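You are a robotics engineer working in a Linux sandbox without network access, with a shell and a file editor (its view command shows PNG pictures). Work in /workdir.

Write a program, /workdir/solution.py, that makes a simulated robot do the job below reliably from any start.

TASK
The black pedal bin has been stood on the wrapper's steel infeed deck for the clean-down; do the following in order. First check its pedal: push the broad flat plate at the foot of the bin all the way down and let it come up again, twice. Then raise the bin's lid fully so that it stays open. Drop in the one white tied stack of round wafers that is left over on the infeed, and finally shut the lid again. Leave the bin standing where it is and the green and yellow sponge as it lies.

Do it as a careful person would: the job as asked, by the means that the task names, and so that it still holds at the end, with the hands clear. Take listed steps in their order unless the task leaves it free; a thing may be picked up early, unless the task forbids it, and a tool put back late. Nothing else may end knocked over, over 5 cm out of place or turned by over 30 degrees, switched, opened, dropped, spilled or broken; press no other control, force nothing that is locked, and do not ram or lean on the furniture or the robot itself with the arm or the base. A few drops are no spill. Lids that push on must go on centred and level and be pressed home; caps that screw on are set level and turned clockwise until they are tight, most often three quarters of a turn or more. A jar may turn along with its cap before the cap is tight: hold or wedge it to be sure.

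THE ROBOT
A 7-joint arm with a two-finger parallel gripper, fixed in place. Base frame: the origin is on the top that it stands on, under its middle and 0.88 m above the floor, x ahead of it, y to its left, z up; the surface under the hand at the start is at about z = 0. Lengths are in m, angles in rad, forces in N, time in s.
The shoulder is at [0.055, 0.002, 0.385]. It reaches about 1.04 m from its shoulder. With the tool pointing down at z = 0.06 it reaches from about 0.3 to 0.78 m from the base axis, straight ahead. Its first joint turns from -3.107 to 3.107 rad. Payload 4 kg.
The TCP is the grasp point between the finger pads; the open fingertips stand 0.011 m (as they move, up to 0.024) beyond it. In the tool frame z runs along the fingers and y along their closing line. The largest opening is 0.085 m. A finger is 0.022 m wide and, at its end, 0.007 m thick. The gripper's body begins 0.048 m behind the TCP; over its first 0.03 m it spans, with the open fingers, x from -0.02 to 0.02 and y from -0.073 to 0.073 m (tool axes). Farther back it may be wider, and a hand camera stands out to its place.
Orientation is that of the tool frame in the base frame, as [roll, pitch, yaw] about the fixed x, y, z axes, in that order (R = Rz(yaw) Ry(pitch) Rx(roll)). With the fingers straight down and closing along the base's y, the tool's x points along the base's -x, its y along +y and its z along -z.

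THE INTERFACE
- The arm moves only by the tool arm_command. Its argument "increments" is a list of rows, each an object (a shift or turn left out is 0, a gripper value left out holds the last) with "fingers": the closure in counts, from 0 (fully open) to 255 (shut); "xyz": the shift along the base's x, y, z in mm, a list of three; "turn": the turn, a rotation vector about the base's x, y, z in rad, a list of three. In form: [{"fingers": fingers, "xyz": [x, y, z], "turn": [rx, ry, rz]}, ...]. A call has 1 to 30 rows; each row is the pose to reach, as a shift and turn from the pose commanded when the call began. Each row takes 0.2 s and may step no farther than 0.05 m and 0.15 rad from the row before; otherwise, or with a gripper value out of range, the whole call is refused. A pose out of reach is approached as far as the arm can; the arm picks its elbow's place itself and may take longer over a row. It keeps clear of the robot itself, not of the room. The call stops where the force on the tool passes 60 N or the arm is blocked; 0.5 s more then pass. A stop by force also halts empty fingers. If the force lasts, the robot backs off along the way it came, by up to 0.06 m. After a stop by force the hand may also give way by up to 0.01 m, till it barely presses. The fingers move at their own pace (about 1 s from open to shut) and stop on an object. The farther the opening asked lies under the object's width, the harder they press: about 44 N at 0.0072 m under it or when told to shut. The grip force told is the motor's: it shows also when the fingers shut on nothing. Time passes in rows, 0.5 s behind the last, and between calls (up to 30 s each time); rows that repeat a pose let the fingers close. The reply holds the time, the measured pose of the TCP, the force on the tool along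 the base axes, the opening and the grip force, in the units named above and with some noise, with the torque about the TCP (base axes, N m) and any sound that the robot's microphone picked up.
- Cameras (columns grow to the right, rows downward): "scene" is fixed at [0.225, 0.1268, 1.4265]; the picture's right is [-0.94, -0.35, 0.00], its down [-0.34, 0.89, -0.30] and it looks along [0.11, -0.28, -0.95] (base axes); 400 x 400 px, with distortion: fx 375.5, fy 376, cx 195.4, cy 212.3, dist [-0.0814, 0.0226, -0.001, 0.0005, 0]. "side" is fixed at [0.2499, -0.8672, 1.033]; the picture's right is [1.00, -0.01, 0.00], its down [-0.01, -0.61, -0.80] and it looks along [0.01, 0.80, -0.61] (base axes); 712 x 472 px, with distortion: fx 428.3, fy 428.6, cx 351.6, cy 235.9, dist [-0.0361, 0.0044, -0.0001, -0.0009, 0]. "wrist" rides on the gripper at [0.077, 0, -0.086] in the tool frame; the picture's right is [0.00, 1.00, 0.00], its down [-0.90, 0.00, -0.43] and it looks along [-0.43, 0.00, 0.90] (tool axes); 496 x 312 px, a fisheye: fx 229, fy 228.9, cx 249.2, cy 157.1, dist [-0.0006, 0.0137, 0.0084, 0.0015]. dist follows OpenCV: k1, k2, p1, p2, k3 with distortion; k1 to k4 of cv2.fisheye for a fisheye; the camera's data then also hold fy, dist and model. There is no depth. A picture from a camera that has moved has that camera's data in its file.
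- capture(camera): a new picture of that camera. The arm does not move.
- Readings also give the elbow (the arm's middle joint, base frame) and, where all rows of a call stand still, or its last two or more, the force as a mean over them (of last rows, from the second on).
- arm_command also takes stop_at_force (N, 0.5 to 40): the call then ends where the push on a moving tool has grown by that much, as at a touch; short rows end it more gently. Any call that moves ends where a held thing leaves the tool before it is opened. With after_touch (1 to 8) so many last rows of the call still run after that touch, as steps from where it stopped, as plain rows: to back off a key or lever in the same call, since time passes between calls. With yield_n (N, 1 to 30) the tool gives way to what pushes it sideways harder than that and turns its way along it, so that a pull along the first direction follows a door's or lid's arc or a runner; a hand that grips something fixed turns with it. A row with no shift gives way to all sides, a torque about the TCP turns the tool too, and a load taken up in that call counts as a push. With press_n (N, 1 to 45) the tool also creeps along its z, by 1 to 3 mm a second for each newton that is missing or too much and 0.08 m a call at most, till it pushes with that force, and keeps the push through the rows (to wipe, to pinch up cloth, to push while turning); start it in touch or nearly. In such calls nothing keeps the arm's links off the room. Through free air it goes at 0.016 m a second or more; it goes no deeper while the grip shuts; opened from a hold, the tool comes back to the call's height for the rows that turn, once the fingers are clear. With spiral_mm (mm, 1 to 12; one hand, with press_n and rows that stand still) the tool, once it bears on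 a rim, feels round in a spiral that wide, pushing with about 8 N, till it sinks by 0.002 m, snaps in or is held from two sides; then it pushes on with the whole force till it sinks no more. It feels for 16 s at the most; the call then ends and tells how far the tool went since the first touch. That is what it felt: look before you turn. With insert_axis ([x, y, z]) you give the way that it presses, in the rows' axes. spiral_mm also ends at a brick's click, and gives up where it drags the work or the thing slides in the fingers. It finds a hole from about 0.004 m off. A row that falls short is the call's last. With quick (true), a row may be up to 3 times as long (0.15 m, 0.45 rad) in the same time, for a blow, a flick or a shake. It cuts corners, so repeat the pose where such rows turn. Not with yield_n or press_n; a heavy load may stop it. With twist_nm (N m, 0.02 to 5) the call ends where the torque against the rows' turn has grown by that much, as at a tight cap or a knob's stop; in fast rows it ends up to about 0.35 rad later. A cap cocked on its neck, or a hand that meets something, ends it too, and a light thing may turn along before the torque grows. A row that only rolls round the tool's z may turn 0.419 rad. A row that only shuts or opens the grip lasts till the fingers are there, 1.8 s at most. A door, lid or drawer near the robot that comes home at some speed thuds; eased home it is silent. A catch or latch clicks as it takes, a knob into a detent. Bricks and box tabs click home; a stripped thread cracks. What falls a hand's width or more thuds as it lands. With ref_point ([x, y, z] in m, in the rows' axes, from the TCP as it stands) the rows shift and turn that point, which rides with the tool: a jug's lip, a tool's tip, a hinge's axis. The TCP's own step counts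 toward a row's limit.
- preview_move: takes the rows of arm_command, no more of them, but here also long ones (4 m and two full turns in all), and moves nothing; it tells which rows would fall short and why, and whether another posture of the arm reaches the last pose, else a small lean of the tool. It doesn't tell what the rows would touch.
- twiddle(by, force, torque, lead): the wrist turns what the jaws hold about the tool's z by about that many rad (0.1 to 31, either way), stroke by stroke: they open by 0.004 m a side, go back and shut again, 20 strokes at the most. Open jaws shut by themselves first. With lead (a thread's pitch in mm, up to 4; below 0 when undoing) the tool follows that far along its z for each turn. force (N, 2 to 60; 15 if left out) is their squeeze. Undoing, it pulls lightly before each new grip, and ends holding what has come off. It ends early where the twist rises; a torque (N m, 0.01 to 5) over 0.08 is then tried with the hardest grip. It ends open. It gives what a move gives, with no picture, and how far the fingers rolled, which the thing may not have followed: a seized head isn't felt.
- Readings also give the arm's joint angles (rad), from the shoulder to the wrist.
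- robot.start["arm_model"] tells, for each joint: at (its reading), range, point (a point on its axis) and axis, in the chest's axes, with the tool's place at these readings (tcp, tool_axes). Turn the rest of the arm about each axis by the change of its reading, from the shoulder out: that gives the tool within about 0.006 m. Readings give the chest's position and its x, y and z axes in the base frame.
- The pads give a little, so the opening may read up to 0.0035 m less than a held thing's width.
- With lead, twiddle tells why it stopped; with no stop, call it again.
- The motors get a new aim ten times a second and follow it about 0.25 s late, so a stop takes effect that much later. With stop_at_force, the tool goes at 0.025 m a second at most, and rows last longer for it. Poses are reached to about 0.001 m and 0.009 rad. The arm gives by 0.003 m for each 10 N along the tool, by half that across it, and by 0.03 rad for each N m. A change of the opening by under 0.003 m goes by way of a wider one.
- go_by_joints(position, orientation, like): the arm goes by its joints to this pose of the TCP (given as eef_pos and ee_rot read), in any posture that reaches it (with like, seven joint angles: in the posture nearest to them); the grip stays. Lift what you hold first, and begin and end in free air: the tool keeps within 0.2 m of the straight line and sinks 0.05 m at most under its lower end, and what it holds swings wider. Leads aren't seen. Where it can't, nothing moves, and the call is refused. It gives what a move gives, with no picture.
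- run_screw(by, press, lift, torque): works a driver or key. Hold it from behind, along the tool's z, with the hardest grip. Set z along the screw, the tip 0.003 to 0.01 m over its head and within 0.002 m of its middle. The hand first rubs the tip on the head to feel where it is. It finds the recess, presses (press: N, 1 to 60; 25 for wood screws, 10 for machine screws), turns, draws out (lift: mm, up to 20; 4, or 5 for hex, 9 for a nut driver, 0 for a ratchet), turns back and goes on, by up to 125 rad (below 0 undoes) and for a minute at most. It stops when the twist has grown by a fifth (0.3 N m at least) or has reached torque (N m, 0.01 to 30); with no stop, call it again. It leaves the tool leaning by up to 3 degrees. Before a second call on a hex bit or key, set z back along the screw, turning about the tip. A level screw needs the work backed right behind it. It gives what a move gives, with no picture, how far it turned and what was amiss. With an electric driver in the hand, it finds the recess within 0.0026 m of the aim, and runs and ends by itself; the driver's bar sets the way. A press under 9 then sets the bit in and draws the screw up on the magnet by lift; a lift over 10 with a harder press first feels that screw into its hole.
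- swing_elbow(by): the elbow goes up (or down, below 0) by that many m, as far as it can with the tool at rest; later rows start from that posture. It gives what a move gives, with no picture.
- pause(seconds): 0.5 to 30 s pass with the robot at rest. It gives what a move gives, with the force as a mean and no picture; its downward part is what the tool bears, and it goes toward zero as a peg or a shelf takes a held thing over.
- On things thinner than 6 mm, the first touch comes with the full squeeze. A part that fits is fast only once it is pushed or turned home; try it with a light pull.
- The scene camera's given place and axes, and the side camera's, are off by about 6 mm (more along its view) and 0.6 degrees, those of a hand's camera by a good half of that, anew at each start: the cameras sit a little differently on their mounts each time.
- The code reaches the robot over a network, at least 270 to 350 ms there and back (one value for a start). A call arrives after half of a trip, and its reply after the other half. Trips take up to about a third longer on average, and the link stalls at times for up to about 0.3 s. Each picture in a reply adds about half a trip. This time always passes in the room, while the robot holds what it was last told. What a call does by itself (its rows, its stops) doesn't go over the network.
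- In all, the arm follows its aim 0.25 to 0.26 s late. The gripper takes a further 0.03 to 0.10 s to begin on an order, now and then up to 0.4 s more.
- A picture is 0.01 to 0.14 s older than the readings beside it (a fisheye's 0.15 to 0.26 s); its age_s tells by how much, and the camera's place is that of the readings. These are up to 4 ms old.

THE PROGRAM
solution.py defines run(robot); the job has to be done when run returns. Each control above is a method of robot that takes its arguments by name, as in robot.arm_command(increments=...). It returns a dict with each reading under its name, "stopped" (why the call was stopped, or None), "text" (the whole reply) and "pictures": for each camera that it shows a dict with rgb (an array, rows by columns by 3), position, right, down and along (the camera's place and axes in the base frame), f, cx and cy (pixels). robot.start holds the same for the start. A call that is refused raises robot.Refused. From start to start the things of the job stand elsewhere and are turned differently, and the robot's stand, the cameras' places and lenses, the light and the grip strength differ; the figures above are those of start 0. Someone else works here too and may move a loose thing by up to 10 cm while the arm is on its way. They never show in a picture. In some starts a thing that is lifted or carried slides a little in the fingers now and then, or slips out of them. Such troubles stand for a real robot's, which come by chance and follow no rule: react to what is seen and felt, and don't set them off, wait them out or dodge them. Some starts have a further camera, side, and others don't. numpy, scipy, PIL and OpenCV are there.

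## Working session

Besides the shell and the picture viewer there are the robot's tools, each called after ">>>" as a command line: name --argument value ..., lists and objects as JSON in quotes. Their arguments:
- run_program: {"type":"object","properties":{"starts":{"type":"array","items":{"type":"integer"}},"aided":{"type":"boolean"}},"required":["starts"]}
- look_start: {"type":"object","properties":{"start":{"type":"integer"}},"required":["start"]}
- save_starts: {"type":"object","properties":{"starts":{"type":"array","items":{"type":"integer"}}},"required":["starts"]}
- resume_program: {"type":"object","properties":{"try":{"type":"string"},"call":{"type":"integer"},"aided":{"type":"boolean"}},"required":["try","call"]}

Start 0 reads:
t: 0.0
eef_pos: [0.3722, 0.0004, 0.4892]
ee_rot: [-3.142, 0.002, -3.141]
ft_force: [-0.5, 0.1, 0.3]
torque: [0.0, 0.03, 0.04]
finger_gap: 0.085
grasp_force: 0.0
joint angles: [-1.946, -0.476, -1.244, 1.573, -0.456, 1.716, -2.475]
elbow: [0.1243, 0.1877, 0.7551]
chest position: [-0.0001, -0.0, 0.3849]
chest axes: [[1.0, 0.0, 0.0], [0.0, 1.0, 0.0], [0.0, 0.0, 1.0]]
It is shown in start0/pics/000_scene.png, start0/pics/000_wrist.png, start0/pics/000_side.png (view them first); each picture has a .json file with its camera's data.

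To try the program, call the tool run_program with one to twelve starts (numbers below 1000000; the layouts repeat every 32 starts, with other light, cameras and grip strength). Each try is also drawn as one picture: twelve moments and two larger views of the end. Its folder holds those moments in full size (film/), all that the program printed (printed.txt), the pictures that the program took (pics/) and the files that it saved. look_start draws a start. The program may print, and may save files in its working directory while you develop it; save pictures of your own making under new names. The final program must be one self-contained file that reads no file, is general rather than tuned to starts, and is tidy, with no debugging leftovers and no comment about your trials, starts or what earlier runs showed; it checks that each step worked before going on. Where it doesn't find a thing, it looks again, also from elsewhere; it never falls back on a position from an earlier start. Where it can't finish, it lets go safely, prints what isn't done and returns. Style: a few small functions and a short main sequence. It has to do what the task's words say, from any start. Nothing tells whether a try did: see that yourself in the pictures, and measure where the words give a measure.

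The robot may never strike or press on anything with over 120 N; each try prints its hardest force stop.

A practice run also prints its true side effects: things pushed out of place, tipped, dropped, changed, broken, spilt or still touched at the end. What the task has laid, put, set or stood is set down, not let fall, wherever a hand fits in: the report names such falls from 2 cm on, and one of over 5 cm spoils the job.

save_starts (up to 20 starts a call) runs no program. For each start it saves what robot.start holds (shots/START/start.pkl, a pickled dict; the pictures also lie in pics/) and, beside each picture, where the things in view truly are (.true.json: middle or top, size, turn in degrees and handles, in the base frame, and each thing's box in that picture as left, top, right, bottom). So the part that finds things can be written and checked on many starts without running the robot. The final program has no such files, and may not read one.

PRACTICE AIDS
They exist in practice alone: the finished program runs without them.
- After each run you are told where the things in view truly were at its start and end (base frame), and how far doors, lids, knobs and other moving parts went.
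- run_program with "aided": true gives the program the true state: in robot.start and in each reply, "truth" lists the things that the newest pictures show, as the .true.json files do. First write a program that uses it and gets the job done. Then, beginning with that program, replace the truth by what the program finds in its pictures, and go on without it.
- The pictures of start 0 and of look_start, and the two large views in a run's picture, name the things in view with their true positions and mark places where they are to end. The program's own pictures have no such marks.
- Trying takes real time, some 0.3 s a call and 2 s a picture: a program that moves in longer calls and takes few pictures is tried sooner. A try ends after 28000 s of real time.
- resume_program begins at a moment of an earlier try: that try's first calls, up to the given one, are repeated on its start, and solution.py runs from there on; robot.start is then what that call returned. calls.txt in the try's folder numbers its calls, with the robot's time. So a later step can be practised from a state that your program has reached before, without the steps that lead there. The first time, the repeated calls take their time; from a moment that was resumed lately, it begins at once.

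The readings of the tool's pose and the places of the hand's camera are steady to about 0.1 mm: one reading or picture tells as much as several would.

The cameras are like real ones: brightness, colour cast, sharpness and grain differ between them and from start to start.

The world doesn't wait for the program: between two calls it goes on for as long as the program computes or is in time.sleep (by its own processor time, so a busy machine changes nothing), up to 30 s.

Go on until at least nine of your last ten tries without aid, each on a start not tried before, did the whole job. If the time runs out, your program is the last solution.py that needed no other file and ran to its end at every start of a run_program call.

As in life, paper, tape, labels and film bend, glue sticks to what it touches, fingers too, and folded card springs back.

```bash
cd /workdir; ls -laR . | head -50; for f in start0/pics/*.json; do echo $f; cat $f; echo; done; nproc; free -g; python3 -c "import cv2, scipy, numpy, sys; print(cv2.__version__, scipy.__version__, numpy.__version__, sys.version)"
```

```text
.:
total 16
drwxr-xr-x  4 agent agent 4096 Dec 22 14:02 .
drwxr-xr-x 22 root  root  4096 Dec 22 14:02 ..
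drwxr-xr-x  2 agent agent 4096 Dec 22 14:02 pics
drwxr-xr-x  3 agent agent 4096 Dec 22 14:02 start0

./pics:
total 8
drwxr-xr-x 2 agent agent 4096 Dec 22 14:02 .
drwxr-xr-x 4 agent agent 4096 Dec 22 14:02 ..

./start0:
total 12
drwxr-xr-x 3 agent agent 4096 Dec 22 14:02 .
drwxr-xr-x 4 agent agent 4096 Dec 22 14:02 ..
drwxr-xr-x 2 agent agent 4096 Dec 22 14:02 pics

./start0/pics:
total 872
drwxr-xr-x 2 agent agent   4096 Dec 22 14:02 .
drwxr-xr-x 3 agent agent   4096 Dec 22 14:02 ..
-rw-r--r-- 1 agent agent    275 Jan  1  1970 000_scene.json
-rw-r--r-- 1 agent agent 231320 Jan  1  1970 000_scene.png
-rw-r--r-- 1 agent agent    276 Jan  1  1970 000_side.json
-rw-r--r-- 1 agent agent 412876 Jan  1  1970 000_side.png
-rw-r--r-- 1 agent agent    272 Jan  1  1970 000_wrist.json
-rw-r--r-- 1 agent agent 225003 Jan  1  1970 000_wrist.png
start0/pics/000_scene.json
{"position": [0.225, 0.1268, 1.4265], "right": [-0.9354, -0.3537, 0.0], "down": [-0.3371, 0.8915, -0.3027], "along": [0.1071, -0.2831, -0.9531], "f": 375.5, "cx": 195.4, "cy": 212.3, "fy": 376.0, "dist": [-0.0814, 0.0226, -0.001, 0.0005, 0], "model": "radial", "age_s": 0.04}
start0/pics/000_side.json
{"position": [0.2499, -0.8672, 1.033], "right": [0.9999, -0.0145, 0.0], "down": [-0.0088, -0.6065, -0.795], "along": [0.0115, 0.795, -0.6066], "f": 428.3, "cx": 351.6, "cy": 235.9, "fy": 428.6, "dist": [-0.0361, 0.0044, -0.0001, -0.0009, 0], "model": "radial", "age_s": 0.029}
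start0/pics/000_wrist.json
{"position": [0.2965, -0.0001, 0.576], "right": [-0.0016, 1.0, -0.0005], "down": [0.9019, 0.0016, 0.4319], "along": [0.4319, 0.0003, -0.9019], "f": 229.0, "cx": 249.2, "cy": 157.1, "fy": 228.9, "dist": [-0.0006, 0.0137, 0.0084, 0.0015], "model": "fisheye", "age_s": 0.248}
2
               total        used        free      shared  buff/cache   available
Mem:               3           0           3           0           0           3
Swap:              0           0           0
4.12.0 1.16.1 2.3.5 3.13.15 (main, Aug  5 2026, 12:25:43) [GCC 15.3.0]
```

View /workdir/start0/pics/000_scene.png

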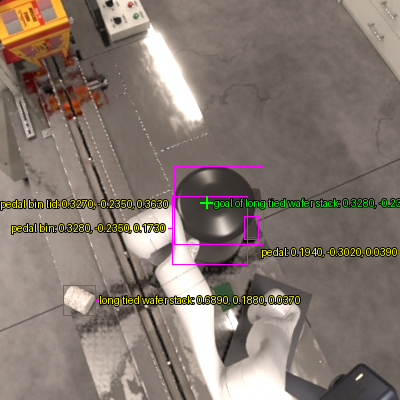

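View /workdir/start0/pics/000_wrist.png

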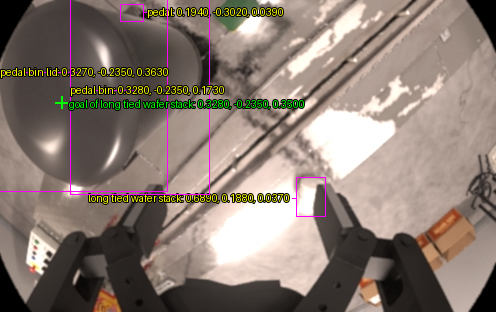

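View /workdir/start0/pics/000_side.png

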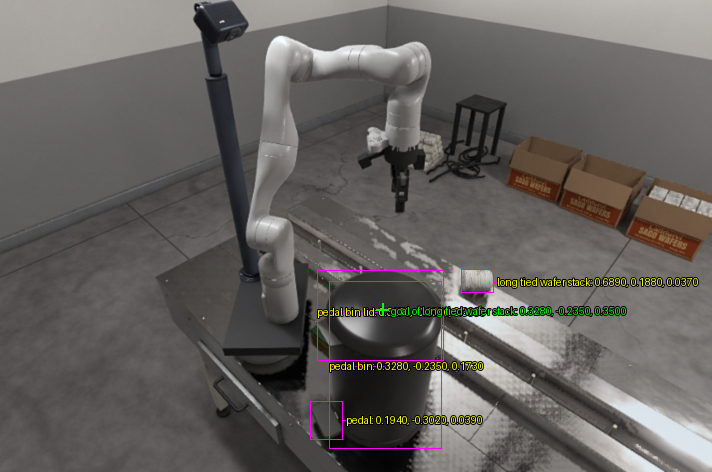

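>>> save_starts --starts '[0,1,2,3,4,5,6,7,8,9,10,11,12,13,14,15,16,17,18,19]'

```text
shots/0: start.pkl, pics/000_scene.true.json, pics/000_wrist.true.json, pics/000_side.true.json
shots/1: start.pkl, pics/000_scene.true.json, pics/000_wrist.true.json, pics/000_side.true.json
shots/2: start.pkl, pics/000_scene.true.json, pics/000_wrist.true.json, pics/000_side.true.json
shots/3: start.pkl, pics/000_scene.true.json, pics/000_wrist.true.json, pics/000_side.true.json
shots/4: start.pkl, pics/000_scene.true.json, pics/000_wrist.true.json, pics/000_side.true.json
shots/5: start.pkl, pics/000_scene.true.json, pics/000_wrist.true.json, pics/000_side.true.json
shots/6: start.pkl, pics/000_scene.true.json, pics/000_wrist.true.json, pics/000_side.true.json
shots/7: start.pkl, pics/000_scene.true.json, pics/000_wrist.true.json, pics/000_side.true.json
shots/8: start.pkl, pics/000_scene.true.json, pics/000_wrist.true.json, pics/000_side.true.json
shots/9: start.pkl, pics/000_scene.true.json, pics/000_wrist.true.json, pics/000_side.true.json
shots/10: start.pkl, pics/000_scene.true.json, pics/000_wrist.true.json, pics/000_side.true.json
shots/11: start.pkl, pics/000_scene.true.json, pics/000_wrist.true.json, pics/000_side.true.json
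shots/12: start.pkl, pics/000_scene.true.json, pics/000_wrist.true.json, pics/000_side.true.json
shots/13: start.pkl, pics/000_scene.true.json, pics/000_wrist.true.json, pics/000_side.true.json
shots/14: start.pkl, pics/000_scene.true.json, pics/000_wrist.true.json, pics/000_side.true.json
shots/15: start.pkl, pics/000_scene.true.json, pics/000_wrist.true.json, pics/000_side.true.json
shots/16: start.pkl, pics/000_scene.true.json, pics/000_wrist.true.json, pics/000_side.true.json
shots/17: start.pkl, pics/000_scene.true.json, pics/000_wrist.true.json, pics/000_side.true.json
shots/18: start.pkl, pics/000_scene.true.json, pics/000_wrist.true.json, pics/000_side.true.json
shots/19: start.pkl, pics/000_scene.true.json, pics/000_wrist.true.json, pics/000_side.true.json
```

```bash
cd /workdir; ls shots/0 shots/0/pics; cat shots/0/pics/000_scene.true.json; echo; cat shots/0/pics/000_side.true.json; echo; python3 -c "
import pickle
s=pickle.load(open('shots/0/start.pkl','rb'))
for k,v in s.items():
    if k=='pictures':
        for c,p in v.items(): print(c,{a:(b.shape if a=='rgb' else b) for a,b in p.items()})
    else: print(k,v)
"
```

```text
shots/0:
pics
start.pkl

shots/0/pics:
000_scene.json
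000_scene.png
000_scene.true.json
000_side.json
000_side.png
000_side.true.json
000_wrist.json
000_wrist.png
000_wrist.true.json
{"time_s": 0.0, "things": [{"name": "pedal", "centre": [0.194, -0.302, 0.039], "handles": [[0.192, -0.304, 0.044]], "moves": "turns", "axis": [0.45, -0.89, 0.0], "pivot": [0.413, -0.192, 0.036], "now": -0.0, "shut_open": [0.0, 6.0], "box": [244, 216, 258, 239]}, {"name": "pedal bin lid", "centre": [0.327, -0.235, 0.363], "handles": [[0.206, -0.297, 0.351]], "moves": "turns", "axis": [-0.45, 0.89, 0.0], "pivot": [0.44, -0.178, 0.349], "now": -0.0, "shut_open": [0.0, 94.0], "box": [174, 166, 263, 244]}, {"name": "long tied wafer stack", "centre": [0.689, 0.188, 0.037], "size": [0.088, 0.074, 0.074], "yaw": -5.0, "tilt": 0, "foot_top_z": [0.0, 0.074], "box": [63, 285, 95, 315]}, {"name": "pedal bin", "centre": [0.328, -0.235, 0.173], "size": [0.25, 0.25, 0.345], "yaw": -63.0, "tilt": 0, "foot_top_z": [0.0, 0.345], "box": [172, 196, 247, 264]}]}
{"time_s": 0.0, "things": [{"name": "pedal", "centre": [0.194, -0.302, 0.039], "handles": [[0.192, -0.304, 0.044]], "moves": "turns", "axis": [0.45, -0.89, 0.0], "pivot": [0.413, -0.192, 0.036], "now": -0.0, "shut_open": [0.0, 6.0], "box": [310, 401, 342, 439]}, {"name": "pedal bin lid", "centre": [0.327, -0.235, 0.363], "handles": [[0.206, -0.297, 0.351]], "moves": "turns", "axis": [-0.45, 0.89, 0.0], "pivot": [0.44, -0.178, 0.349], "now": -0.0, "shut_open": [0.0, 94.0], "box": [317, 270, 443, 360]}, {"name": "long tied wafer stack", "centre": [0.689, 0.188, 0.037], "size": [0.088, 0.074, 0.074], "yaw": -5.0, "tilt": 0, "foot_top_z": [0.0, 0.074], "box": [461, 269, 493, 292]}, {"name": "pedal bin", "centre": [0.328, -0.235, 0.173], "size": [0.25, 0.25, 0.345], "yaw": -63.0, "tilt": 0, "foot_top_z": [0.0, 0.345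], "box": [329, 281, 441, 448]}]}
stopped None
text t: 0.0
eef_pos: [0.3722, 0.0004, 0.4892]
ee_rot: [-3.142, 0.002, -3.141]
ft_force: [-0.5, 0.1, 0.3]
torque: [0.0, 0.03, 0.04]
finger_gap: 0.085
grasp_force: 0.0
joint angles: [-1.946, -0.476, -1.244, 1.573, -0.456, 1.716, -2.475]
elbow: [0.1243, 0.1877, 0.7551]
chest position: [-0.0001, -0.0, 0.3849]
chest axes: [[1.0, 0.0, 0.0], [0.0, 1.0, 0.0], [0.0, 0.0, 1.0]]
t 0.0
eef_pos [0.3722, 0.0004, 0.4892]
ee_rot [-3.142, 0.002, -3.141]
ft_force [-0.5, 0.1, 0.3]
torque [0.0, 0.03, 0.04]
finger_gap 0.085
grasp_force 0.0
joint angles [-1.946, -0.476, -1.244, 1.573, -0.456, 1.716, -2.475]
elbow [0.1243, 0.1877, 0.7551]
chest position [-0.0001, -0.0, 0.3849]
chest axes [[1.0, 0.0, 0.0], [0.0, 1.0, 0.0], [0.0, 0.0, 1.0]]
scene {'position': array([0.225 , 0.1268, 1.4265]), 'right': array([-0.9354, -0.3537,  0.    ]), 'down': array([-0.3371,  0.8915, -0.3027]), 'along': array([ 0.1071, -0.2831, -0.9531]), 'f': 375.5, 'cx': 195.4, 'cy': 212.3, 'fy': 376.0, 'dist': array([-0.0814,  0.0226, -0.001 ,  0.0005,  0.    ]), 'model': 'radial', 'age_s': 0.04, 'rgb': (400, 400, 3)}
wrist {'position': array([ 2.965e-01, -1.000e-04,  5.760e-01]), 'right': array([-1.6e-03,  1.0e+00, -5.0e-04]), 'down': array([0.9019, 0.0016, 0.4319]), 'along': array([ 4.319e-01,  3.000e-04, -9.019e-01]), 'f': 229.0, 'cx': 249.2, 'cy': 157.1, 'fy': 228.9, 'dist': array([-0.0006,  0.0137,  0.0084,  0.0015]), 'model': 'fisheye', 'age_s': 0.248, 'rgb': (312, 496, 3)}
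side {'position': array([ 0.2499, -0.8672,  1.033 ]), 'right': array([ 0.9999, -0.0145,  0.    ]), 'down': array([-0.0088, -0.6065, -0.795 ]), 'along': array([ 0.0115,  0.795 , -0.6066]), 'f': 428.3, 'cx': 351.6, 'cy': 235.9, 'fy': 428.6, 'dist': array([-0.0361,  0.0044, -0.0001, -0.0009,  0.    ]), 'model': 'radial', 'age_s': 0.029, 'rgb': (472, 712, 3)}
arm_model {'at': [-1.94517, -0.47665, -1.24529, 1.57237, -0.45553, 1.71566, -2.47435], 'range': [[-3.05433, 3.05433], [-2.19911, 2.19911], [-3.05433, 3.05433], [0.03491, 2.53073], [-3.05433, 3.05433], [-2.04204, 2.04204], [-3.05433, 3.05433]], 'point': [[0.06, 0.0, -0.1283], [0.055, 0.002, 0.0], [0.0844, 0.0941, 0.187], [0.1235, 0.1882, 0.3711], [0.2895, 0.065, 0.3987], [0.372, 0.0003, 0.4141], [0.3723, 0.0004, 0.2466]], 'axis': [[0.0, 0.0, 1.0], [0.9307, -0.3657, 0.0], [-0.1678, -0.427, -0.8885], [0.6056, 0.6665, -0.4347], [-0.7776, 0.6117, -0.1454], [0.6182, 0.786, 0.0005], [-0.0011, 0.0003, 1.0]], 'slides': [False, False, False, False, False, False, False], 'tcp': [0.3724, 0.0004, 0.1046], 'tool_axes': [[-1.0, -0.0008, -0.0011], [-0.0008, 1.0, -0.0003], [0.0011, -0.0003, -1.0]]}
```

>>> save_starts --starts '[20,21,22,23,24,25,26,27,28,29,30,31]'

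```text
shots/20: start.pkl, pics/000_scene.true.json, pics/000_wrist.true.json, pics/000_side.true.json
shots/21: start.pkl, pics/000_scene.true.json, pics/000_wrist.true.json, pics/000_side.true.json
shots/22: start.pkl, pics/000_scene.true.json, pics/000_wrist.true.json, pics/000_side.true.json
shots/23: start.pkl, pics/000_scene.true.json, pics/000_wrist.true.json, pics/000_side.true.json
shots/24: start.pkl, pics/000_scene.true.json, pics/000_wrist.true.json, pics/000_side.true.json
shots/25: start.pkl, pics/000_scene.true.json, pics/000_wrist.true.json, pics/000_side.true.json
shots/26: start.pkl, pics/000_scene.true.json, pics/000_wrist.true.json, pics/000_side.true.json
shots/27: start.pkl, pics/000_scene.true.json, pics/000_wrist.true.json, pics/000_side.true.json
shots/28: start.pkl, pics/000_scene.true.json, pics/000_wrist.true.json, pics/000_side.true.json
shots/29: start.pkl, pics/000_scene.true.json, pics/000_wrist.true.json, pics/000_side.true.json
shots/30: start.pkl, pics/000_scene.true.json, pics/000_wrist.true.json, pics/000_side.true.json
shots/31: start.pkl, pics/000_scene.true.json, pics/000_wrist.true.json, pics/000_side.true.json
```

```bash
cd /workdir; cat > tab.py <<'E'
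import pickle,json,glob,numpy as np
for i in range(32):
    s=pickle.load(open(f'shots/{i}/start.pkl','rb'))
    th={}
    for f in glob.glob(f'shots/{i}/pics/*.true.json'):
        for t in json.load(open(f))['things']: th[t['name']]=t
    print(i,[k for k in s if k in('scene','side','wrist')],s['eef_pos'],s['ee_rot'],s['joint angles'], s['scene']['position'],s['side']['position'])
    for n,t in th.items():
        print('    ',n,{k:v for k,v in t.items() if k not in('name','box','moves','now')})
E
python3 tab.py
```

```text
Traceback (most recent call last):
  File "/workdir/tab.py", line 7, in <module>
    print(i,[k for k in s if k in('scene','side','wrist')],s['eef_pos'],s['ee_rot'],s['joint angles'], s['scene']['position'],s['side']['position'])
                                                                                                       ~^^^^^^^^^
KeyError: 'scene'
```

```bash
cd /workdir; cat > tab.py <<'E'
import pickle,json,glob,numpy as np
for i in range(32):
    s=pickle.load(open(f'shots/{i}/start.pkl','rb'))
    P=s['pictures']
    th={}
    for f in glob.glob(f'shots/{i}/pics/*.true.json'):
        for t in json.load(open(f))['things']: th[t['name']]=t
    print(i,list(P),s['eef_pos'],s['ee_rot'],s['joint angles'], P['scene']['position'],P['side']['position'])
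    for n,t in th.items():
        print('    ',n,' '.join(f'{k}={v}' for k,v in t.items() if k not in('name','box','moves','now')))
E
python3 tab.py
```

```text
0 ['scene', 'wrist', 'side'] [0.3722, 0.0004, 0.4892] [-3.142, 0.002, -3.141] [-1.946, -0.476, -1.244, 1.573, -0.456, 1.716, -2.475] [0.225  0.1268 1.4265] [ 0.2499 -0.8672  1.033 ]
     pedal centre=[0.194, -0.302, 0.039] handles=[[0.192, -0.304, 0.044]] axis=[0.45, -0.89, 0.0] pivot=[0.413, -0.192, 0.036] shut_open=[0.0, 6.0]
     pedal bin lid centre=[0.327, -0.235, 0.363] handles=[[0.206, -0.297, 0.351]] axis=[-0.45, 0.89, 0.0] pivot=[0.44, -0.178, 0.349] shut_open=[0.0, 94.0]
     long tied wafer stack centre=[0.689, 0.188, 0.037] size=[0.088, 0.074, 0.074] yaw=-5.0 tilt=0 foot_top_z=[0.0, 0.074]
     pedal bin centre=[0.328, -0.235, 0.173] size=[0.25, 0.25, 0.345] yaw=-63.0 tilt=0 foot_top_z=[0.0, 0.345]
1 ['scene', 'wrist', 'side'] [0.3666, -0.0644, 0.4893] [-3.141, 0.0, -3.142] [-0.304, 0.0, -0.091, 1.592, 0.0, 1.55, -2.929] [ 0.5379 -0.0636  1.3888] [ 1.2419 -0.064   1.0312]
     pedal centre=[0.604, -0.003, 0.039] handles=[[0.604, -0.006, 0.044]] axis=[1.0, -0.01, 0.0] pivot=[0.606, 0.242, 0.036] shut_open=[0.0, 6.0]
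     pedal bin lid centre=[0.605, 0.146, 0.363] handles=[[0.604, 0.01, 0.351]] axis=[-1.0, 0.01, 0.0] pivot=[0.606, 0.272, 0.349] shut_open=[0.0, 94.0]
     long tied wafer stack centre=[0.342, 0.596, 0.037] size=[0.088, 0.074, 0.074] yaw=-15.0 tilt=0 foot_top_z=[0.0, 0.074]
     pedal bin centre=[0.605, 0.147, 0.173] size=[0.25, 0.25, 0.345] yaw=-1.0 tilt=0 foot_top_z=[0.0, 0.345]
2 ['scene', 'wrist', 'side'] [0.3725, -0.0103, 0.4892] [-3.141, 0.002, -3.14] [-2.011, -0.522, -1.208, 1.573, -0.494, 1.747, -2.382] [0.2507 0.1416 1.4044] [0.4557 0.7368 0.947 ]
     pedal centre=[0.41, 0.143, 0.039] handles=[[0.408, 0.145, 0.044]] axis=[-0.53, -0.85, 0.0] pivot=[0.617, 0.012, 0.036] shut_open=[0.0, 6.0]
     pedal bin lid centre=[0.536, 0.064, 0.363] handles=[[0.421, 0.136, 0.351]] axis=[0.53, 0.85, 0.0] pivot=[0.643, -0.004, 0.349] shut_open=[0.0, 94.0]
     long tied wafer stack centre=[0.721, -0.503, 0.037] size=[0.088, 0.074, 0.074] yaw=16.0 tilt=0 foot_top_z=[0.0, 0.074]
     pedal bin centre=[0.537, 0.063, 0.173] size=[0.25, 0.25, 0.345] yaw=-122.0 tilt=0 foot_top_z=[0.0, 0.345]
3 ['scene', 'wrist', 'side'] [0.37, -0.0417, 0.4893] [-3.14, 0.0, 3.141] [1.88, -0.688, 1.08, 1.621, 0.62, 1.834, 2.41] [ 0.5327 -0.0479  1.4006] [-0.2234  0.4165  1.2288]
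     pedal centre=[0.165, 0.463, 0.039] handles=[[0.162, 0.463, 0.044]] axis=[0.14, -0.99, 0.0] pivot=[0.408, 0.497, 0.036] shut_open=[0.0, 6.0]
     pedal bin lid centre=[0.313, 0.484, 0.363] handles=[[0.178, 0.465, 0.351]] axis=[-0.14, 0.99, 0.0] pivot=[0.438, 0.501, 0.349] shut_open=[0.0, 94.0]
     long tied wafer stack centre=[0.788, 0.175, 0.037] size=[0.088, 0.074, 0.074] yaw=86.0 tilt=0 foot_top_z=[0.0, 0.074]
     pedal bin centre=[0.314, 0.484, 0.173] size=[0.25, 0.25, 0.345] yaw=-82.0 tilt=0 foot_top_z=[0.0, 0.345]
4 ['scene', 'wrist', 'side'] [0.3715, 0.0186, 0.4893] [3.141, 0.0, 3.141] [1.918, -0.515, 1.196, 1.625, 0.482, 1.703, 2.44] [ 0.4706 -0.0603  1.4202] [ 0.1947 -0.6122  1.2255]
     pedal centre=[0.348, -0.311, 0.039] handles=[[0.345, -0.311, 0.044]] axis=[0.15, -0.99, 0.0] pivot=[0.59, -0.274, 0.036] shut_open=[0.0, 6.0]
     pedal bin lid centre=[0.495, -0.289, 0.363] handles=[[0.361, -0.309, 0.351]] axis=[-0.15, 0.99, 0.0] pivot=[0.62, -0.27, 0.349] shut_open=[0.0, 94.0]
     long tied wafer stack centre=[0.678, 0.168, 0.037] size=[0.088, 0.074, 0.074] yaw=98.0 tilt=0 foot_top_z=[0.0, 0.074]
     pedal bin centre=[0.496, -0.288, 0.173] size=[0.25, 0.25, 0.345] yaw=-81.0 tilt=0 foot_top_z=[0.0, 0.345]
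5 ['scene', 'wrist', 'side'] [0.3604, -0.0898, 0.4891] [3.141, 0.001, -3.142] [-0.223, -0.003, 0.072, 1.595, 0.0, 1.55, -2.847] [0.2342 0.3738 1.3868] [-0.0239  0.857   1.0257]
     pedal centre=[0.277, 0.423, 0.039] handles=[[0.274, 0.423, 0.044]] axis=[0.18, -0.98, 0.0] pivot=[0.518, 0.468, 0.036] shut_open=[0.0, 6.0]
     pedal bin lid centre=[0.424, 0.45, 0.363] handles=[[0.29, 0.426, 0.351]] axis=[-0.18, 0.98, 0.0] pivot=[0.548, 0.473, 0.349] shut_open=[0.0, 94.0]
     long tied wafer stack centre=[0.799, 0.168, 0.037] size=[0.088, 0.074, 0.074] yaw=107.0 tilt=0 foot_top_z=[0.0, 0.074]
     pedal bin centre=[0.425, 0.45, 0.173] size=[0.25, 0.25, 0.345] yaw=-80.0 tilt=0 foot_top_z=[0.0, 0.345]
6 ['scene', 'wrist', 'side'] [0.371, 0.0254, 0.4892] [-3.141, 0.0, 3.141] [1.937, -0.511, 1.197, 1.625, 0.478, 1.702, 2.421] [ 0.4318 -0.1391  1.3674] [ 0.9659 -0.4509  0.9868]
     pedal centre=[0.459, -0.125, 0.039] handles=[[0.457, -0.128, 0.044]] axis=[0.79, -0.62, 0.0] pivot=[0.609, 0.068, 0.036] shut_open=[0.0, 6.0]
     pedal bin lid centre=[0.55, -0.008, 0.363] handles=[[0.467, -0.115, 0.351]] axis=[-0.79, 0.62, 0.0] pivot=[0.628, 0.092, 0.349] shut_open=[0.0, 94.0]
     long tied wafer stack centre=[0.441, 0.536, 0.037] size=[0.088, 0.074, 0.074] yaw=-7.0 tilt=0 foot_top_z=[0.0, 0.074]
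     pedal bin centre=[0.551, -0.007, 0.173] size=[0.25, 0.25, 0.345] yaw=-38.0 tilt=0 foot_top_z=[0.0, 0.345]
7 ['scene', 'wrist', 'side'] [0.3659, 0.0583, 0.4894] [-3.142, 0.0, 3.141] [-0.993, 0.503, -1.84, 1.574, 0.487, 1.696, 2.327] [ 0.6784 -0.1165  1.3952] [ 1.2118 -0.3205  1.0127]
     pedal centre=[0.754, -0.046, 0.039] handles=[[0.755, -0.049, 0.044]] axis=[0.96, 0.28, 0.0] pivot=[0.685, 0.189, 0.036] shut_open=[0.0, 6.0]
     pedal bin lid centre=[0.712, 0.097, 0.363] handles=[[0.751, -0.033, 0.351]] axis=[-0.96, -0.28, 0.0] pivot=[0.677, 0.218, 0.349] shut_open=[0.0, 94.0]
     long tied wafer stack centre=[0.381, 0.584, 0.037] size=[0.088, 0.074, 0.074] yaw=-121.0 tilt=0 foot_top_z=[0.0, 0.074]
     pedal bin centre=[0.712, 0.098, 0.173] size=[0.25, 0.25, 0.345] yaw=16.0 tilt=0 foot_top_z=[0.0, 0.345]
8 ['scene', 'wrist', 'side'] [0.3691, 0.0389, 0.4894] [-3.141, 0.0, -3.142] [-1.082, 0.461, -1.803, 1.573, 0.45, 1.672, 2.443] [0.5202 0.0908 1.3907] [ 1.086  -0.6896  1.2597]
     pedal centre=[0.657, -0.08, 0.039] handles=[[0.656, -0.083, 0.044]] axis=[0.93, -0.38, 0.0] pivot=[0.75, 0.147, 0.036] shut_open=[0.0, 6.0]
     pedal bin lid centre=[0.714, 0.058, 0.363] handles=[[0.662, -0.068, 0.351]] axis=[-0.93, 0.38, 0.0] pivot=[0.761, 0.175, 0.349] shut_open=[0.0, 94.0]
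     long tied wafer stack centre=[0.586, 0.519, 0.037] size=[0.088, 0.074, 0.074] yaw=-31.0 tilt=0 foot_top_z=[0.0, 0.074]
     pedal bin centre=[0.714, 0.059, 0.173] size=[0.25, 0.25, 0.345] yaw=-22.0 tilt=0 foot_top_z=[0.0, 0.345]
9 ['scene', 'wrist', 'side'] [0.3672, -0.0626, 0.4894] [-3.14, 0.002, -3.14] [-2.285, -0.667, -1.086, 1.573, -0.609, 1.861, -2.032] [ 0.0378 -0.1444  1.4163] [0.7941 0.1976 1.0854]
     pedal centre=[0.412, -0.136, 0.039] handles=[[0.411, -0.133, 0.044]] axis=[-0.96, -0.27, 0.0] pivot=[0.477, -0.372, 0.036] shut_open=[0.0, 6.0]
     pedal bin lid centre=[0.452, -0.28, 0.363] handles=[[0.415, -0.149, 0.351]] axis=[0.96, 0.27, 0.0] pivot=[0.485, -0.401, 0.349] shut_open=[0.0, 94.0]
     long tied wafer stack centre=[0.18, -0.776, 0.037] size=[0.088, 0.074, 0.074] yaw=144.0 tilt=0 foot_top_z=[0.0, 0.074]
     pedal bin centre=[0.452, -0.281, 0.173] size=[0.25, 0.25, 0.345] yaw=-164.0 tilt=0 foot_top_z=[0.0, 0.345]
10 ['scene', 'wrist', 'side'] [0.3709, 0.0227, 0.4893] [-3.141, 0.0, -3.141] [-1.129, 0.468, -1.808, 1.573, 0.457, 1.676, 2.487] [0.3197 0.0112 1.3956] [ 0.996  -0.2663  1.2164]
     pedal centre=[0.656, -0.147, 0.039] handles=[[0.656, -0.15, 0.044]] axis=[1.0, 0.05, 0.0] pivot=[0.645, 0.098, 0.036] shut_open=[0.0, 6.0]
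     pedal bin lid centre=[0.649, 0.002, 0.363] handles=[[0.655, -0.134, 0.351]] axis=[-1.0, -0.05, 0.0] pivot=[0.643, 0.128, 0.349] shut_open=[0.0, 94.0]
     long tied wafer stack centre=[0.495, 0.576, 0.037] size=[0.088, 0.074, 0.074] yaw=151.0 tilt=0 foot_top_z=[0.0, 0.074]
     pedal bin centre=[0.649, 0.003, 0.173] size=[0.25, 0.25, 0.345] yaw=3.0 tilt=0 foot_top_z=[0.0, 0.345]
11 ['scene', 'wrist', 'side'] [0.3665, 0.0556, 0.4893] [3.141, 0.002, 3.141] [-1.778, -0.499, -1.222, 1.574, -0.475, 1.73, -2.623] [0.3612 0.1272 1.4258] [ 0.7019 -0.6542  1.4051]
     pedal centre=[0.445, -0.073, 0.039] handles=[[0.443, -0.075, 0.044]] axis=[0.71, -0.7, 0.0] pivot=[0.617, 0.102, 0.036] shut_open=[0.0, 6.0]
     pedal bin lid centre=[0.549, 0.033, 0.363] handles=[[0.454, -0.064, 0.351]] axis=[-0.71, 0.7, 0.0] pivot=[0.638, 0.123, 0.349] shut_open=[0.0, 94.0]
     long tied wafer stack centre=[0.398, 0.596, 0.037] size=[0.088, 0.074, 0.074] yaw=147.0 tilt=0 foot_top_z=[0.0, 0.074]
     pedal bin centre=[0.55, 0.034, 0.173] size=[0.25, 0.25, 0.345] yaw=-45.0 tilt=0 foot_top_z=[0.0, 0.345]
12 ['scene', 'wrist', 'side'] [0.3689, 0.0405, 0.4892] [-3.141, 0.0, -3.142] [-1.077, 0.461, -1.803, 1.573, 0.45, 1.672, 2.438] [0.4696 0.2519 1.4516] [ 1.3953 -0.0673  1.0257]
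     pedal centre=[0.767, -0.088, 0.039] handles=[[0.768, -0.091, 0.044]] axis=[0.95, 0.31, 0.0] pivot=[0.692, 0.145, 0.036] shut_open=[0.0, 6.0]
     pedal bin lid centre=[0.721, 0.054, 0.363] handles=[[0.763, -0.075, 0.351]] axis=[-0.95, -0.31, 0.0] pivot=[0.683, 0.174, 0.349] shut_open=[0.0, 94.0]
     long tied wafer stack centre=[0.458, 0.578, 0.037] size=[0.088, 0.074, 0.074] yaw=-36.0 tilt=0 foot_top_z=[0.0, 0.074]
     pedal bin centre=[0.721, 0.055, 0.173] size=[0.25, 0.25, 0.345] yaw=18.0 tilt=0 foot_top_z=[0.0, 0.345]
13 ['scene', 'wrist', 'side'] [0.364, 0.0662, 0.4895] [3.142, 0.0, -3.141] [2.169, -0.628, 1.119, 1.625, 0.571, 1.784, 2.138] [ 0.4399 -0.1268  1.3715] [ 0.8766 -0.6302  1.3815]
     pedal centre=[0.535, -0.08, 0.039] handles=[[0.536, -0.083, 0.044]] axis=[1.0, 0.06, 0.0] pivot=[0.522, 0.165, 0.036] shut_open=[0.0, 6.0]
     pedal bin lid centre=[0.527, 0.069, 0.363] handles=[[0.535, -0.067, 0.351]] axis=[-1.0, -0.06, 0.0] pivot=[0.52, 0.195, 0.349] shut_open=[0.0, 94.0]
     long tied wafer stack centre=[0.378, 0.612, 0.037] size=[0.088, 0.074, 0.074] yaw=82.0 tilt=0 foot_top_z=[0.0, 0.074]
     pedal bin centre=[0.527, 0.07, 0.173] size=[0.25, 0.25, 0.345] yaw=3.0 tilt=0 foot_top_z=[0.0, 0.345]
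14 ['scene', 'wrist', 'side'] [0.3563, 0.0933, 0.4893] [3.142, 0.0, 3.141] [0.384, -0.01, 0.082, 1.604, 0.0, 1.55, 2.84] [ 2.0000e-04 -2.9560e-01  1.4397e+00] [ 1.2522 -0.2494  1.3992]
     pedal centre=[0.549, -0.186, 0.039] handles=[[0.55, -0.183, 0.044]] axis=[-0.94, 0.34, 0.0] pivot=[0.466, -0.417, 0.036] shut_open=[0.0, 6.0]
     pedal bin lid centre=[0.499, -0.326, 0.363] handles=[[0.545, -0.198, 0.351]] axis=[0.94, -0.34, 0.0] pivot=[0.456, -0.445, 0.349] shut_open=[0.0, 94.0]
     long tied wafer stack centre=[0.151, -0.812, 0.037] size=[0.088, 0.074, 0.074] yaw=45.0 tilt=0 foot_top_z=[0.0, 0.074]
     pedal bin centre=[0.499, -0.327, 0.173] size=[0.25, 0.25, 0.345] yaw=160.0 tilt=0 foot_top_z=[0.0, 0.345]
15 ['scene', 'wrist', 'side'] [0.3678, -0.0575, 0.4892] [-3.142, 0.0, -3.141] [-0.286, 0.0, -0.098, 1.592, 0.0, 1.55, -2.953] [ 0.5433 -0.0775  1.3934] [0.763  0.8103 1.2406]
     pedal centre=[0.548, -0.017, 0.039] handles=[[0.548, -0.02, 0.044]] axis=[1.0, 0.05, 0.0] pivot=[0.536, 0.228, 0.036] shut_open=[0.0, 6.0]
     pedal bin lid centre=[0.541, 0.132, 0.363] handles=[[0.548, -0.004, 0.351]] axis=[-1.0, -0.05, 0.0] pivot=[0.535, 0.258, 0.349] shut_open=[0.0, 94.0]
     long tied wafer stack centre=[0.225, 0.607, 0.037] size=[0.088, 0.074, 0.074] yaw=45.0 tilt=0 foot_top_z=[0.0, 0.074]
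     pedal bin centre=[0.541, 0.133, 0.173] size=[0.25, 0.25, 0.345] yaw=3.0 tilt=0 foot_top_z=[0.0, 0.345]
16 ['scene', 'wrist', 'side'] [0.3691, 0.0392, 0.4894] [3.141, 0.0, -3.141] [-1.073, 0.473, -1.813, 1.573, 0.463, 1.679, 2.426] [0.4135 0.1212 1.407 ] [0.1806 0.9762 0.9817]
     pedal centre=[0.343, 0.39, 0.039] handles=[[0.34, 0.389, 0.044]] axis=[0.34, -0.94, 0.0] pivot=[0.574, 0.473, 0.036] shut_open=[0.0, 6.0]
     pedal bin lid centre=[0.483, 0.44, 0.363] handles=[[0.355, 0.394, 0.351]] axis=[-0.34, 0.94, 0.0] pivot=[0.602, 0.483, 0.349] shut_open=[0.0, 94.0]
     long tied wafer stack centre=[0.88, 0.171, 0.037] size=[0.088, 0.074, 0.074] yaw=39.0 tilt=0 foot_top_z=[0.0, 0.074]
     pedal bin centre=[0.484, 0.441, 0.173] size=[0.25, 0.25, 0.345] yaw=-70.0 tilt=0 foot_top_z=[0.0, 0.345]
17 ['scene', 'wrist', 'side'] [0.3674, 0.0503, 0.4891] [3.141, 0.0, -3.141] [2.08, -0.585, 1.148, 1.625, 0.539, 1.752, 2.246] [ 0.6438 -0.0585  1.4035] [1.1754 0.2036 1.2423]
     pedal centre=[0.681, -0.072, 0.039] handles=[[0.681, -0.075, 0.044]] axis=[0.99, 0.11, 0.0] pivot=[0.653, 0.171, 0.036] shut_open=[0.0, 6.0]
     pedal bin lid centre=[0.664, 0.076, 0.363] handles=[[0.679, -0.059, 0.351]] axis=[-0.99, -0.11, 0.0] pivot=[0.65, 0.201, 0.349] shut_open=[0.0, 94.0]
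     long tied wafer stack centre=[0.395, 0.542, 0.037] size=[0.088, 0.074, 0.074] yaw=-123.0 tilt=0 foot_top_z=[0.0, 0.074]
     pedal bin centre=[0.664, 0.077, 0.173] size=[0.25, 0.25, 0.345] yaw=6.0 tilt=0 foot_top_z=[0.0, 0.345]
18 ['scene', 'wrist', 'side'] [0.3715, 0.0204, 0.4895] [3.141, 0.002, 3.142] [-1.92, -0.536, -1.194, 1.574, -0.504, 1.756, -2.463] [ 0.6597 -0.1651  1.3933] [0.3311 0.7316 1.2697]
     pedal centre=[0.253, 0.276, 0.039] handles=[[0.251, 0.275, 0.044]] axis=[0.42, -0.91, 0.0] pivot=[0.476, 0.378, 0.036] shut_open=[0.0, 6.0]
     pedal bin lid centre=[0.389, 0.338, 0.363] handles=[[0.265, 0.281, 0.351]] axis=[-0.42, 0.91, 0.0] pivot=[0.503, 0.391, 0.349] shut_open=[0.0, 94.0]
     long tied wafer stack centre=[0.899, 0.132, 0.037] size=[0.088, 0.074, 0.074] yaw=34.0 tilt=0 foot_top_z=[0.0, 0.074]
     pedal bin centre=[0.39, 0.339, 0.173] size=[0.25, 0.25, 0.345] yaw=-65.0 tilt=0 foot_top_z=[0.0, 0.345]
19 ['scene', 'wrist', 'side'] [0.369, -0.0497, 0.4894] [-3.141, 0.0, -3.142] [-1.321, 0.522, -1.847, 1.569, 0.504, 1.709, 2.651] [0.396  0.1635 1.4333] [ 0.7464 -0.4798  1.0289]
     pedal centre=[0.551, 0.013, 0.039] handles=[[0.551, 0.01, 0.044]] axis=[1.0, 0.04, 0.0] pivot=[0.541, 0.258, 0.036] shut_open=[0.0, 6.0]
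     pedal bin lid centre=[0.545, 0.162, 0.363] handles=[[0.55, 0.026, 0.351]] axis=[-1.0, -0.04, 0.0] pivot=[0.54, 0.288, 0.349] shut_open=[0.0, 94.0]
     long tied wafer stack centre=[0.275, 0.565, 0.037] size=[0.088, 0.074, 0.074] yaw=81.0 tilt=0 foot_top_z=[0.0, 0.074]
     pedal bin centre=[0.545, 0.163, 0.173] size=[0.25, 0.25, 0.345] yaw=2.0 tilt=0 foot_top_z=[0.0, 0.345]
20 ['scene', 'wrist', 'side'] [0.3722, -0.0025, 0.4893] [3.141, 0.0, 3.142] [-2.133, -0.719, -1.037, 1.574, -0.644, 1.909, -2.157] [ 0.2088 -0.1279  1.3733] [ 0.3948 -0.7764  1.1656]
     pedal centre=[0.348, -0.389, 0.039] handles=[[0.346, -0.391, 0.044]] axis=[0.82, -0.58, 0.0] pivot=[0.489, -0.188, 0.038] shut_open=[0.0, 6.0]
     pedal bin lid centre=[0.432, -0.269, 0.364] handles=[[0.353, -0.38, 0.351]] axis=[-0.82, 0.58, 0.0] pivot=[0.504, -0.166, 0.351] shut_open=[0.0, 94.0]
     long tied wafer stack centre=[0.695, 0.081, 0.037] size=[0.088, 0.074, 0.074] yaw=72.0 tilt=0 foot_top_z=[0.0, 0.074]
     pedal bin centre=[0.433, -0.267, 0.173] size=[0.25, 0.25, 0.345] yaw=-35.0 tilt=0 foot_top_z=[0.0, 0.347]
21 ['scene', 'wrist', 'side'] [0.3707, 0.0253, 0.4893] [3.141, 0.0, 3.142] [-1.126, 0.459, -1.799, 1.573, 0.449, 1.67, 2.491] [0.2656 0.0648 1.3874] [-0.452   0.5192  1.3063]
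     pedal centre=[0.291, 0.356, 0.039] handles=[[0.288, 0.356, 0.044]] axis=[-0.02, -1.0, 0.0] pivot=[0.536, 0.35, 0.036] shut_open=[0.0, 6.0]
     pedal bin lid centre=[0.44, 0.352, 0.363] handles=[[0.304, 0.355, 0.351]] axis=[0.02, 1.0, 0.0] pivot=[0.566, 0.349, 0.349] shut_open=[0.0, 94.0]
     long tied wafer stack centre=[0.862, 0.151, 0.037] size=[0.088, 0.074, 0.074] yaw=165.0 tilt=0 foot_top_z=[0.0, 0.074]
     pedal bin centre=[0.441, 0.352, 0.173] size=[0.25, 0.25, 0.345] yaw=-91.0 tilt=0 foot_top_z=[0.0, 0.345]
22 ['scene', 'wrist', 'side'] [0.372, -0.0232, 0.4896] [-3.141, 0.0, 3.141] [-1.377, 0.272, -1.63, 1.569, 0.272, 1.588, 2.89] [ 0.7726 -0.5148  1.3937] [ 0.0206 -0.7185  1.0972]
     pedal centre=[0.499, -0.545, 0.039] handles=[[0.498, -0.547, 0.044]] axis=[0.94, -0.34, 0.0] pivot=[0.583, -0.315, 0.036] shut_open=[0.0, 6.0]
     pedal bin lid centre=[0.55, -0.405, 0.363] handles=[[0.504, -0.532, 0.351]] axis=[-0.94, 0.34, 0.0] pivot=[0.594, -0.286, 0.349] shut_open=[0.0, 94.0]
     long tied wafer stack centre=[0.707, 0.156, 0.037] size=[0.088, 0.074, 0.074] yaw=-80.0 tilt=0 foot_top_z=[0.0, 0.074]
     pedal bin centre=[0.551, -0.404, 0.173] size=[0.25, 0.25, 0.345] yaw=-20.0 tilt=0 foot_top_z=[0.0, 0.345]
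23 ['scene', 'wrist', 'side'] [0.3628, -0.0822, 0.4894] [-3.141, 0.0, 3.141] [-0.262, -0.002, 0.007, 1.593, 0.0, 1.55, -2.873] [ 0.0908 -0.2756  1.4003] [ 0.7409 -0.0636  1.2207]
     pedal centre=[0.515, -0.227, 0.039] handles=[[0.516, -0.224, 0.044]] axis=[-0.97, 0.26, 0.0] pivot=[0.452, -0.464, 0.036] shut_open=[0.0, 6.0]
     pedal bin lid centre=[0.477, -0.371, 0.363] handles=[[0.512, -0.239, 0.351]] axis=[0.97, -0.26, 0.0] pivot=[0.445, -0.493, 0.349] shut_open=[0.0, 94.0]
     long tied wafer stack centre=[0.153, -0.801, 0.037] size=[0.088, 0.074, 0.074] yaw=18.0 tilt=0 foot_top_z=[0.0, 0.074]
     pedal bin centre=[0.477, -0.372, 0.173] size=[0.25, 0.25, 0.345] yaw=165.0 tilt=0 foot_top_z=[0.0, 0.345]
24 ['scene', 'wrist', 'side'] [0.3663, 0.0571, 0.4893] [3.141, 0.002, -3.14] [-1.775, -0.501, -1.22, 1.574, -0.476, 1.731, -2.625] [ 0.5449 -0.072   1.367 ] [1.4029 0.066  1.4301]
     pedal centre=[0.641, -0.065, 0.039] handles=[[0.642, -0.068, 0.044]] axis=[0.95, 0.3, 0.0] pivot=[0.566, 0.169, 0.036] shut_open=[0.0, 6.0]
     pedal bin lid centre=[0.595, 0.077, 0.363] handles=[[0.637, -0.053, 0.351]] axis=[-0.95, -0.3, 0.0] pivot=[0.557, 0.197, 0.349] shut_open=[0.0, 94.0]
     long tied wafer stack centre=[0.477, 0.564, 0.037] size=[0.088, 0.074, 0.074] yaw=106.0 tilt=0 foot_top_z=[0.0, 0.074]
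     pedal bin centre=[0.595, 0.078, 0.173] size=[0.25, 0.25, 0.345] yaw=18.0 tilt=0 foot_top_z=[0.0, 0.345]
25 ['scene', 'wrist', 'side'] [0.3671, 0.0525, 0.4891] [-3.141, 0.0, -3.141] [2.084, -0.583, 1.152, 1.625, 0.536, 1.749, 2.243] [ 0.7045 -0.0957  1.3638] [ 1.3991 -0.2464  1.2994]
     pedal centre=[0.544, -0.096, 0.039] handles=[[0.544, -0.099, 0.044]] axis=[1.0, 0.07, 0.0] pivot=[0.528, 0.149, 0.036] shut_open=[0.0, 6.0]
     pedal bin lid centre=[0.534, 0.053, 0.363] handles=[[0.543, -0.083, 0.351]] axis=[-1.0, -0.07, 0.0] pivot=[0.525, 0.179, 0.349] shut_open=[0.0, 94.0]
     long tied wafer stack centre=[0.331, 0.549, 0.037] size=[0.088, 0.074, 0.074] yaw=-24.0 tilt=0 foot_top_z=[0.0, 0.074]
     pedal bin centre=[0.534, 0.054, 0.173] size=[0.25, 0.25, 0.345] yaw=4.0 tilt=0 foot_top_z=[0.0, 0.345]
26 ['scene', 'wrist', 'side'] [0.3631, -0.0802, 0.4892] [-3.141, 0.0, 3.142] [-0.267, -0.002, -0.003, 1.593, 0.0, 1.55, -2.878] [0.334  0.1834 1.4444] [ 0.8172 -0.377   1.1667]
     pedal centre=[0.647, -0.03, 0.039] handles=[[0.648, -0.033, 0.044]] axis=[0.93, 0.38, 0.0] pivot=[0.554, 0.197, 0.036] shut_open=[0.0, 6.0]
     pedal bin lid centre=[0.59, 0.108, 0.363] handles=[[0.642, -0.018, 0.351]] axis=[-0.93, -0.38, 0.0] pivot=[0.543, 0.225, 0.349] shut_open=[0.0, 94.0]
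     long tied wafer stack centre=[0.311, 0.577, 0.037] size=[0.088, 0.074, 0.074] yaw=-19.0 tilt=0 foot_top_z=[0.0, 0.074]
     pedal bin centre=[0.59, 0.109, 0.173] size=[0.25, 0.25, 0.345] yaw=22.0 tilt=0 foot_top_z=[0.0, 0.345]
27 ['scene', 'wrist', 'side'] [0.3705, -0.0399, 0.4892] [3.142, 0.0, -3.141] [1.742, -0.525, 1.194, 1.621, 0.49, 1.71, 2.616] [0.2209 0.2332 1.4174] [ 0.7588 -0.2941  1.208 ]
     pedal centre=[0.515, 0.022, 0.039] handles=[[0.514, 0.019, 0.044]] axis=[0.98, -0.2, 0.0] pivot=[0.563, 0.262, 0.038] shut_open=[0.0, 6.0]
     pedal bin lid centre=[0.544, 0.165, 0.364] handles=[[0.517, 0.032, 0.351]] axis=[-0.98, 0.2, 0.0] pivot=[0.568, 0.289, 0.351] shut_open=[0.0, 94.0]
     long tied wafer stack centre=[0.311, 0.628, 0.037] size=[0.088, 0.074, 0.074] yaw=-86.0 tilt=0 foot_top_z=[0.0, 0.074]
     pedal bin centre=[0.544, 0.168, 0.173] size=[0.25, 0.25, 0.345] yaw=-11.0 tilt=0 foot_top_z=[0.0, 0.347]
28 ['scene', 'wrist', 'side'] [0.3673, -0.0611, 0.4892] [3.141, 0.0, -3.141] [1.724, -0.581, 1.161, 1.621, 0.538, 1.749, 2.613] [0.2635 0.2178 1.3883] [1.2781 0.0929 1.0521]
     pedal centre=[0.527, 0.014, 0.039] handles=[[0.525, 0.012, 0.044]] axis=[0.86, -0.5, 0.0] pivot=[0.65, 0.226, 0.036] shut_open=[0.0, 6.0]
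     pedal bin lid centre=[0.601, 0.143, 0.363] handles=[[0.533, 0.026, 0.351]] axis=[-0.86, 0.5, 0.0] pivot=[0.665, 0.252, 0.349] shut_open=[0.0, 94.0]
     long tied wafer stack centre=[0.406, 0.592, 0.037] size=[0.088, 0.074, 0.074] yaw=-49.0 tilt=0 foot_top_z=[0.0, 0.074]
     pedal bin centre=[0.602, 0.144, 0.173] size=[0.25, 0.25, 0.345] yaw=-30.0 tilt=0 foot_top_z=[0.0, 0.345]
29 ['scene', 'wrist', 'side'] [0.3722, -0.0148, 0.4894] [-3.141, 0.0, 3.142] [-1.351, 0.276, -1.634, 1.569, 0.276, 1.588, 2.861] [0.1631 0.1458 1.3814] [0.7396 0.5089 1.1216]
     pedal centre=[0.38, 0.15, 0.039] handles=[[0.378, 0.152, 0.044]] axis=[-0.7, -0.71, 0.0] pivot=[0.555, -0.022, 0.036] shut_open=[0.0, 6.0]
     pedal bin lid centre=[0.486, 0.046, 0.363] handles=[[0.389, 0.141, 0.351]] axis=[0.7, 0.71, 0.0] pivot=[0.576, -0.043, 0.349] shut_open=[0.0, 94.0]
     long tied wafer stack centre=[0.619, -0.492, 0.037] size=[0.088, 0.074, 0.074] yaw=83.0 tilt=0 foot_top_z=[0.0, 0.074]
     pedal bin centre=[0.487, 0.045, 0.173] size=[0.25, 0.25, 0.345] yaw=-135.0 tilt=0 foot_top_z=[0.0, 0.345]
30 ['scene', 'wrist', 'side'] [0.3667, 0.0553, 0.4892] [-3.141, 0.002, -3.14] [-1.778, -0.499, -1.223, 1.574, -0.473, 1.73, -2.621] [0.4761 0.1173 1.4056] [ 0.9646 -0.1923  1.2192]
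     pedal centre=[0.552, -0.03, 0.039] handles=[[0.55, -0.032, 0.044]] axis=[0.6, -0.8, 0.0] pivot=[0.748, 0.117, 0.036] shut_open=[0.0, 6.0]
     pedal bin lid centre=[0.671, 0.059, 0.363] handles=[[0.562, -0.022, 0.351]] axis=[-0.6, 0.8, 0.0] pivot=[0.772, 0.135, 0.349] shut_open=[0.0, 94.0]
     long tied wafer stack centre=[0.55, 0.578, 0.037] size=[0.088, 0.074, 0.074] yaw=-15.0 tilt=0 foot_top_z=[0.0, 0.074]
     pedal bin centre=[0.672, 0.06, 0.173] size=[0.25, 0.25, 0.345] yaw=-53.0 tilt=0 foot_top_z=[0.0, 0.345]
31 ['scene', 'wrist', 'side'] [0.3718, -0.0257, 0.4894] [-3.142, 0.0, -3.142] [-1.384, 0.272, -1.63, 1.569, 0.272, 1.588, 2.897] [ 0.5451 -0.4554  1.3849] [ 0.4792 -1.11    1.368 ]
     pedal centre=[0.314, -0.434, 0.039] handles=[[0.312, -0.437, 0.044]] axis=[0.86, -0.5, 0.0] pivot=[0.438, -0.223, 0.036] shut_open=[0.0, 6.0]
     pedal bin lid centre=[0.389, -0.306, 0.363] handles=[[0.32, -0.423, 0.351]] axis=[-0.86, 0.5, 0.0] pivot=[0.453, -0.197, 0.349] shut_open=[0.0, 94.0]
     long tied wafer stack centre=[0.712, 0.139, 0.037] size=[0.088, 0.074, 0.074] yaw=-137.0 tilt=0 foot_top_z=[0.0, 0.074]
     pedal bin centre=[0.39, -0.305, 0.173] size=[0.25, 0.25, 0.345] yaw=-30.0 tilt=0 foot_top_z=[0.0, 0.345]
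```

```bash
cd /workdir; cat > mont.py <<'E'
import pickle,cv2,numpy as np,sys
def load(i): return pickle.load(open(f'shots/{i}/start.pkl','rb'))
for cam,cols,per in(('scene',4,16),('side',3,9),('wrist',4,16)):
    for k in range(0,32,per):
        ims=[]
        for i in range(k,min(32,k+per)):
            im=load(i)['pictures'][cam]['rgb'][...,::-1].copy()
            cv2.putText(im,str(i),(5,20),0,0.7,(0,255,255),2); ims.append(im)
        h=max(a.shape[0] for a in ims); w=max(a.shape[1] for a in ims)
        out=np.zeros((h*((len(ims)+cols-1)//cols),w*cols,3),np.uint8)
        for j,a in enumerate(ims): out[j//cols*h:j//cols*h+a.shape[0],j%cols*w:j%cols*w+a.shape[1]]=a
        cv2.imwrite(f'pics/m_{cam}_{k}.png',out)
E
python3 mont.py; ls pics
```

```text
m_scene_0.png
m_scene_16.png
m_side_0.png
m_side_18.png
m_side_27.png
m_side_9.png
m_wrist_0.png
m_wrist_16.png
```

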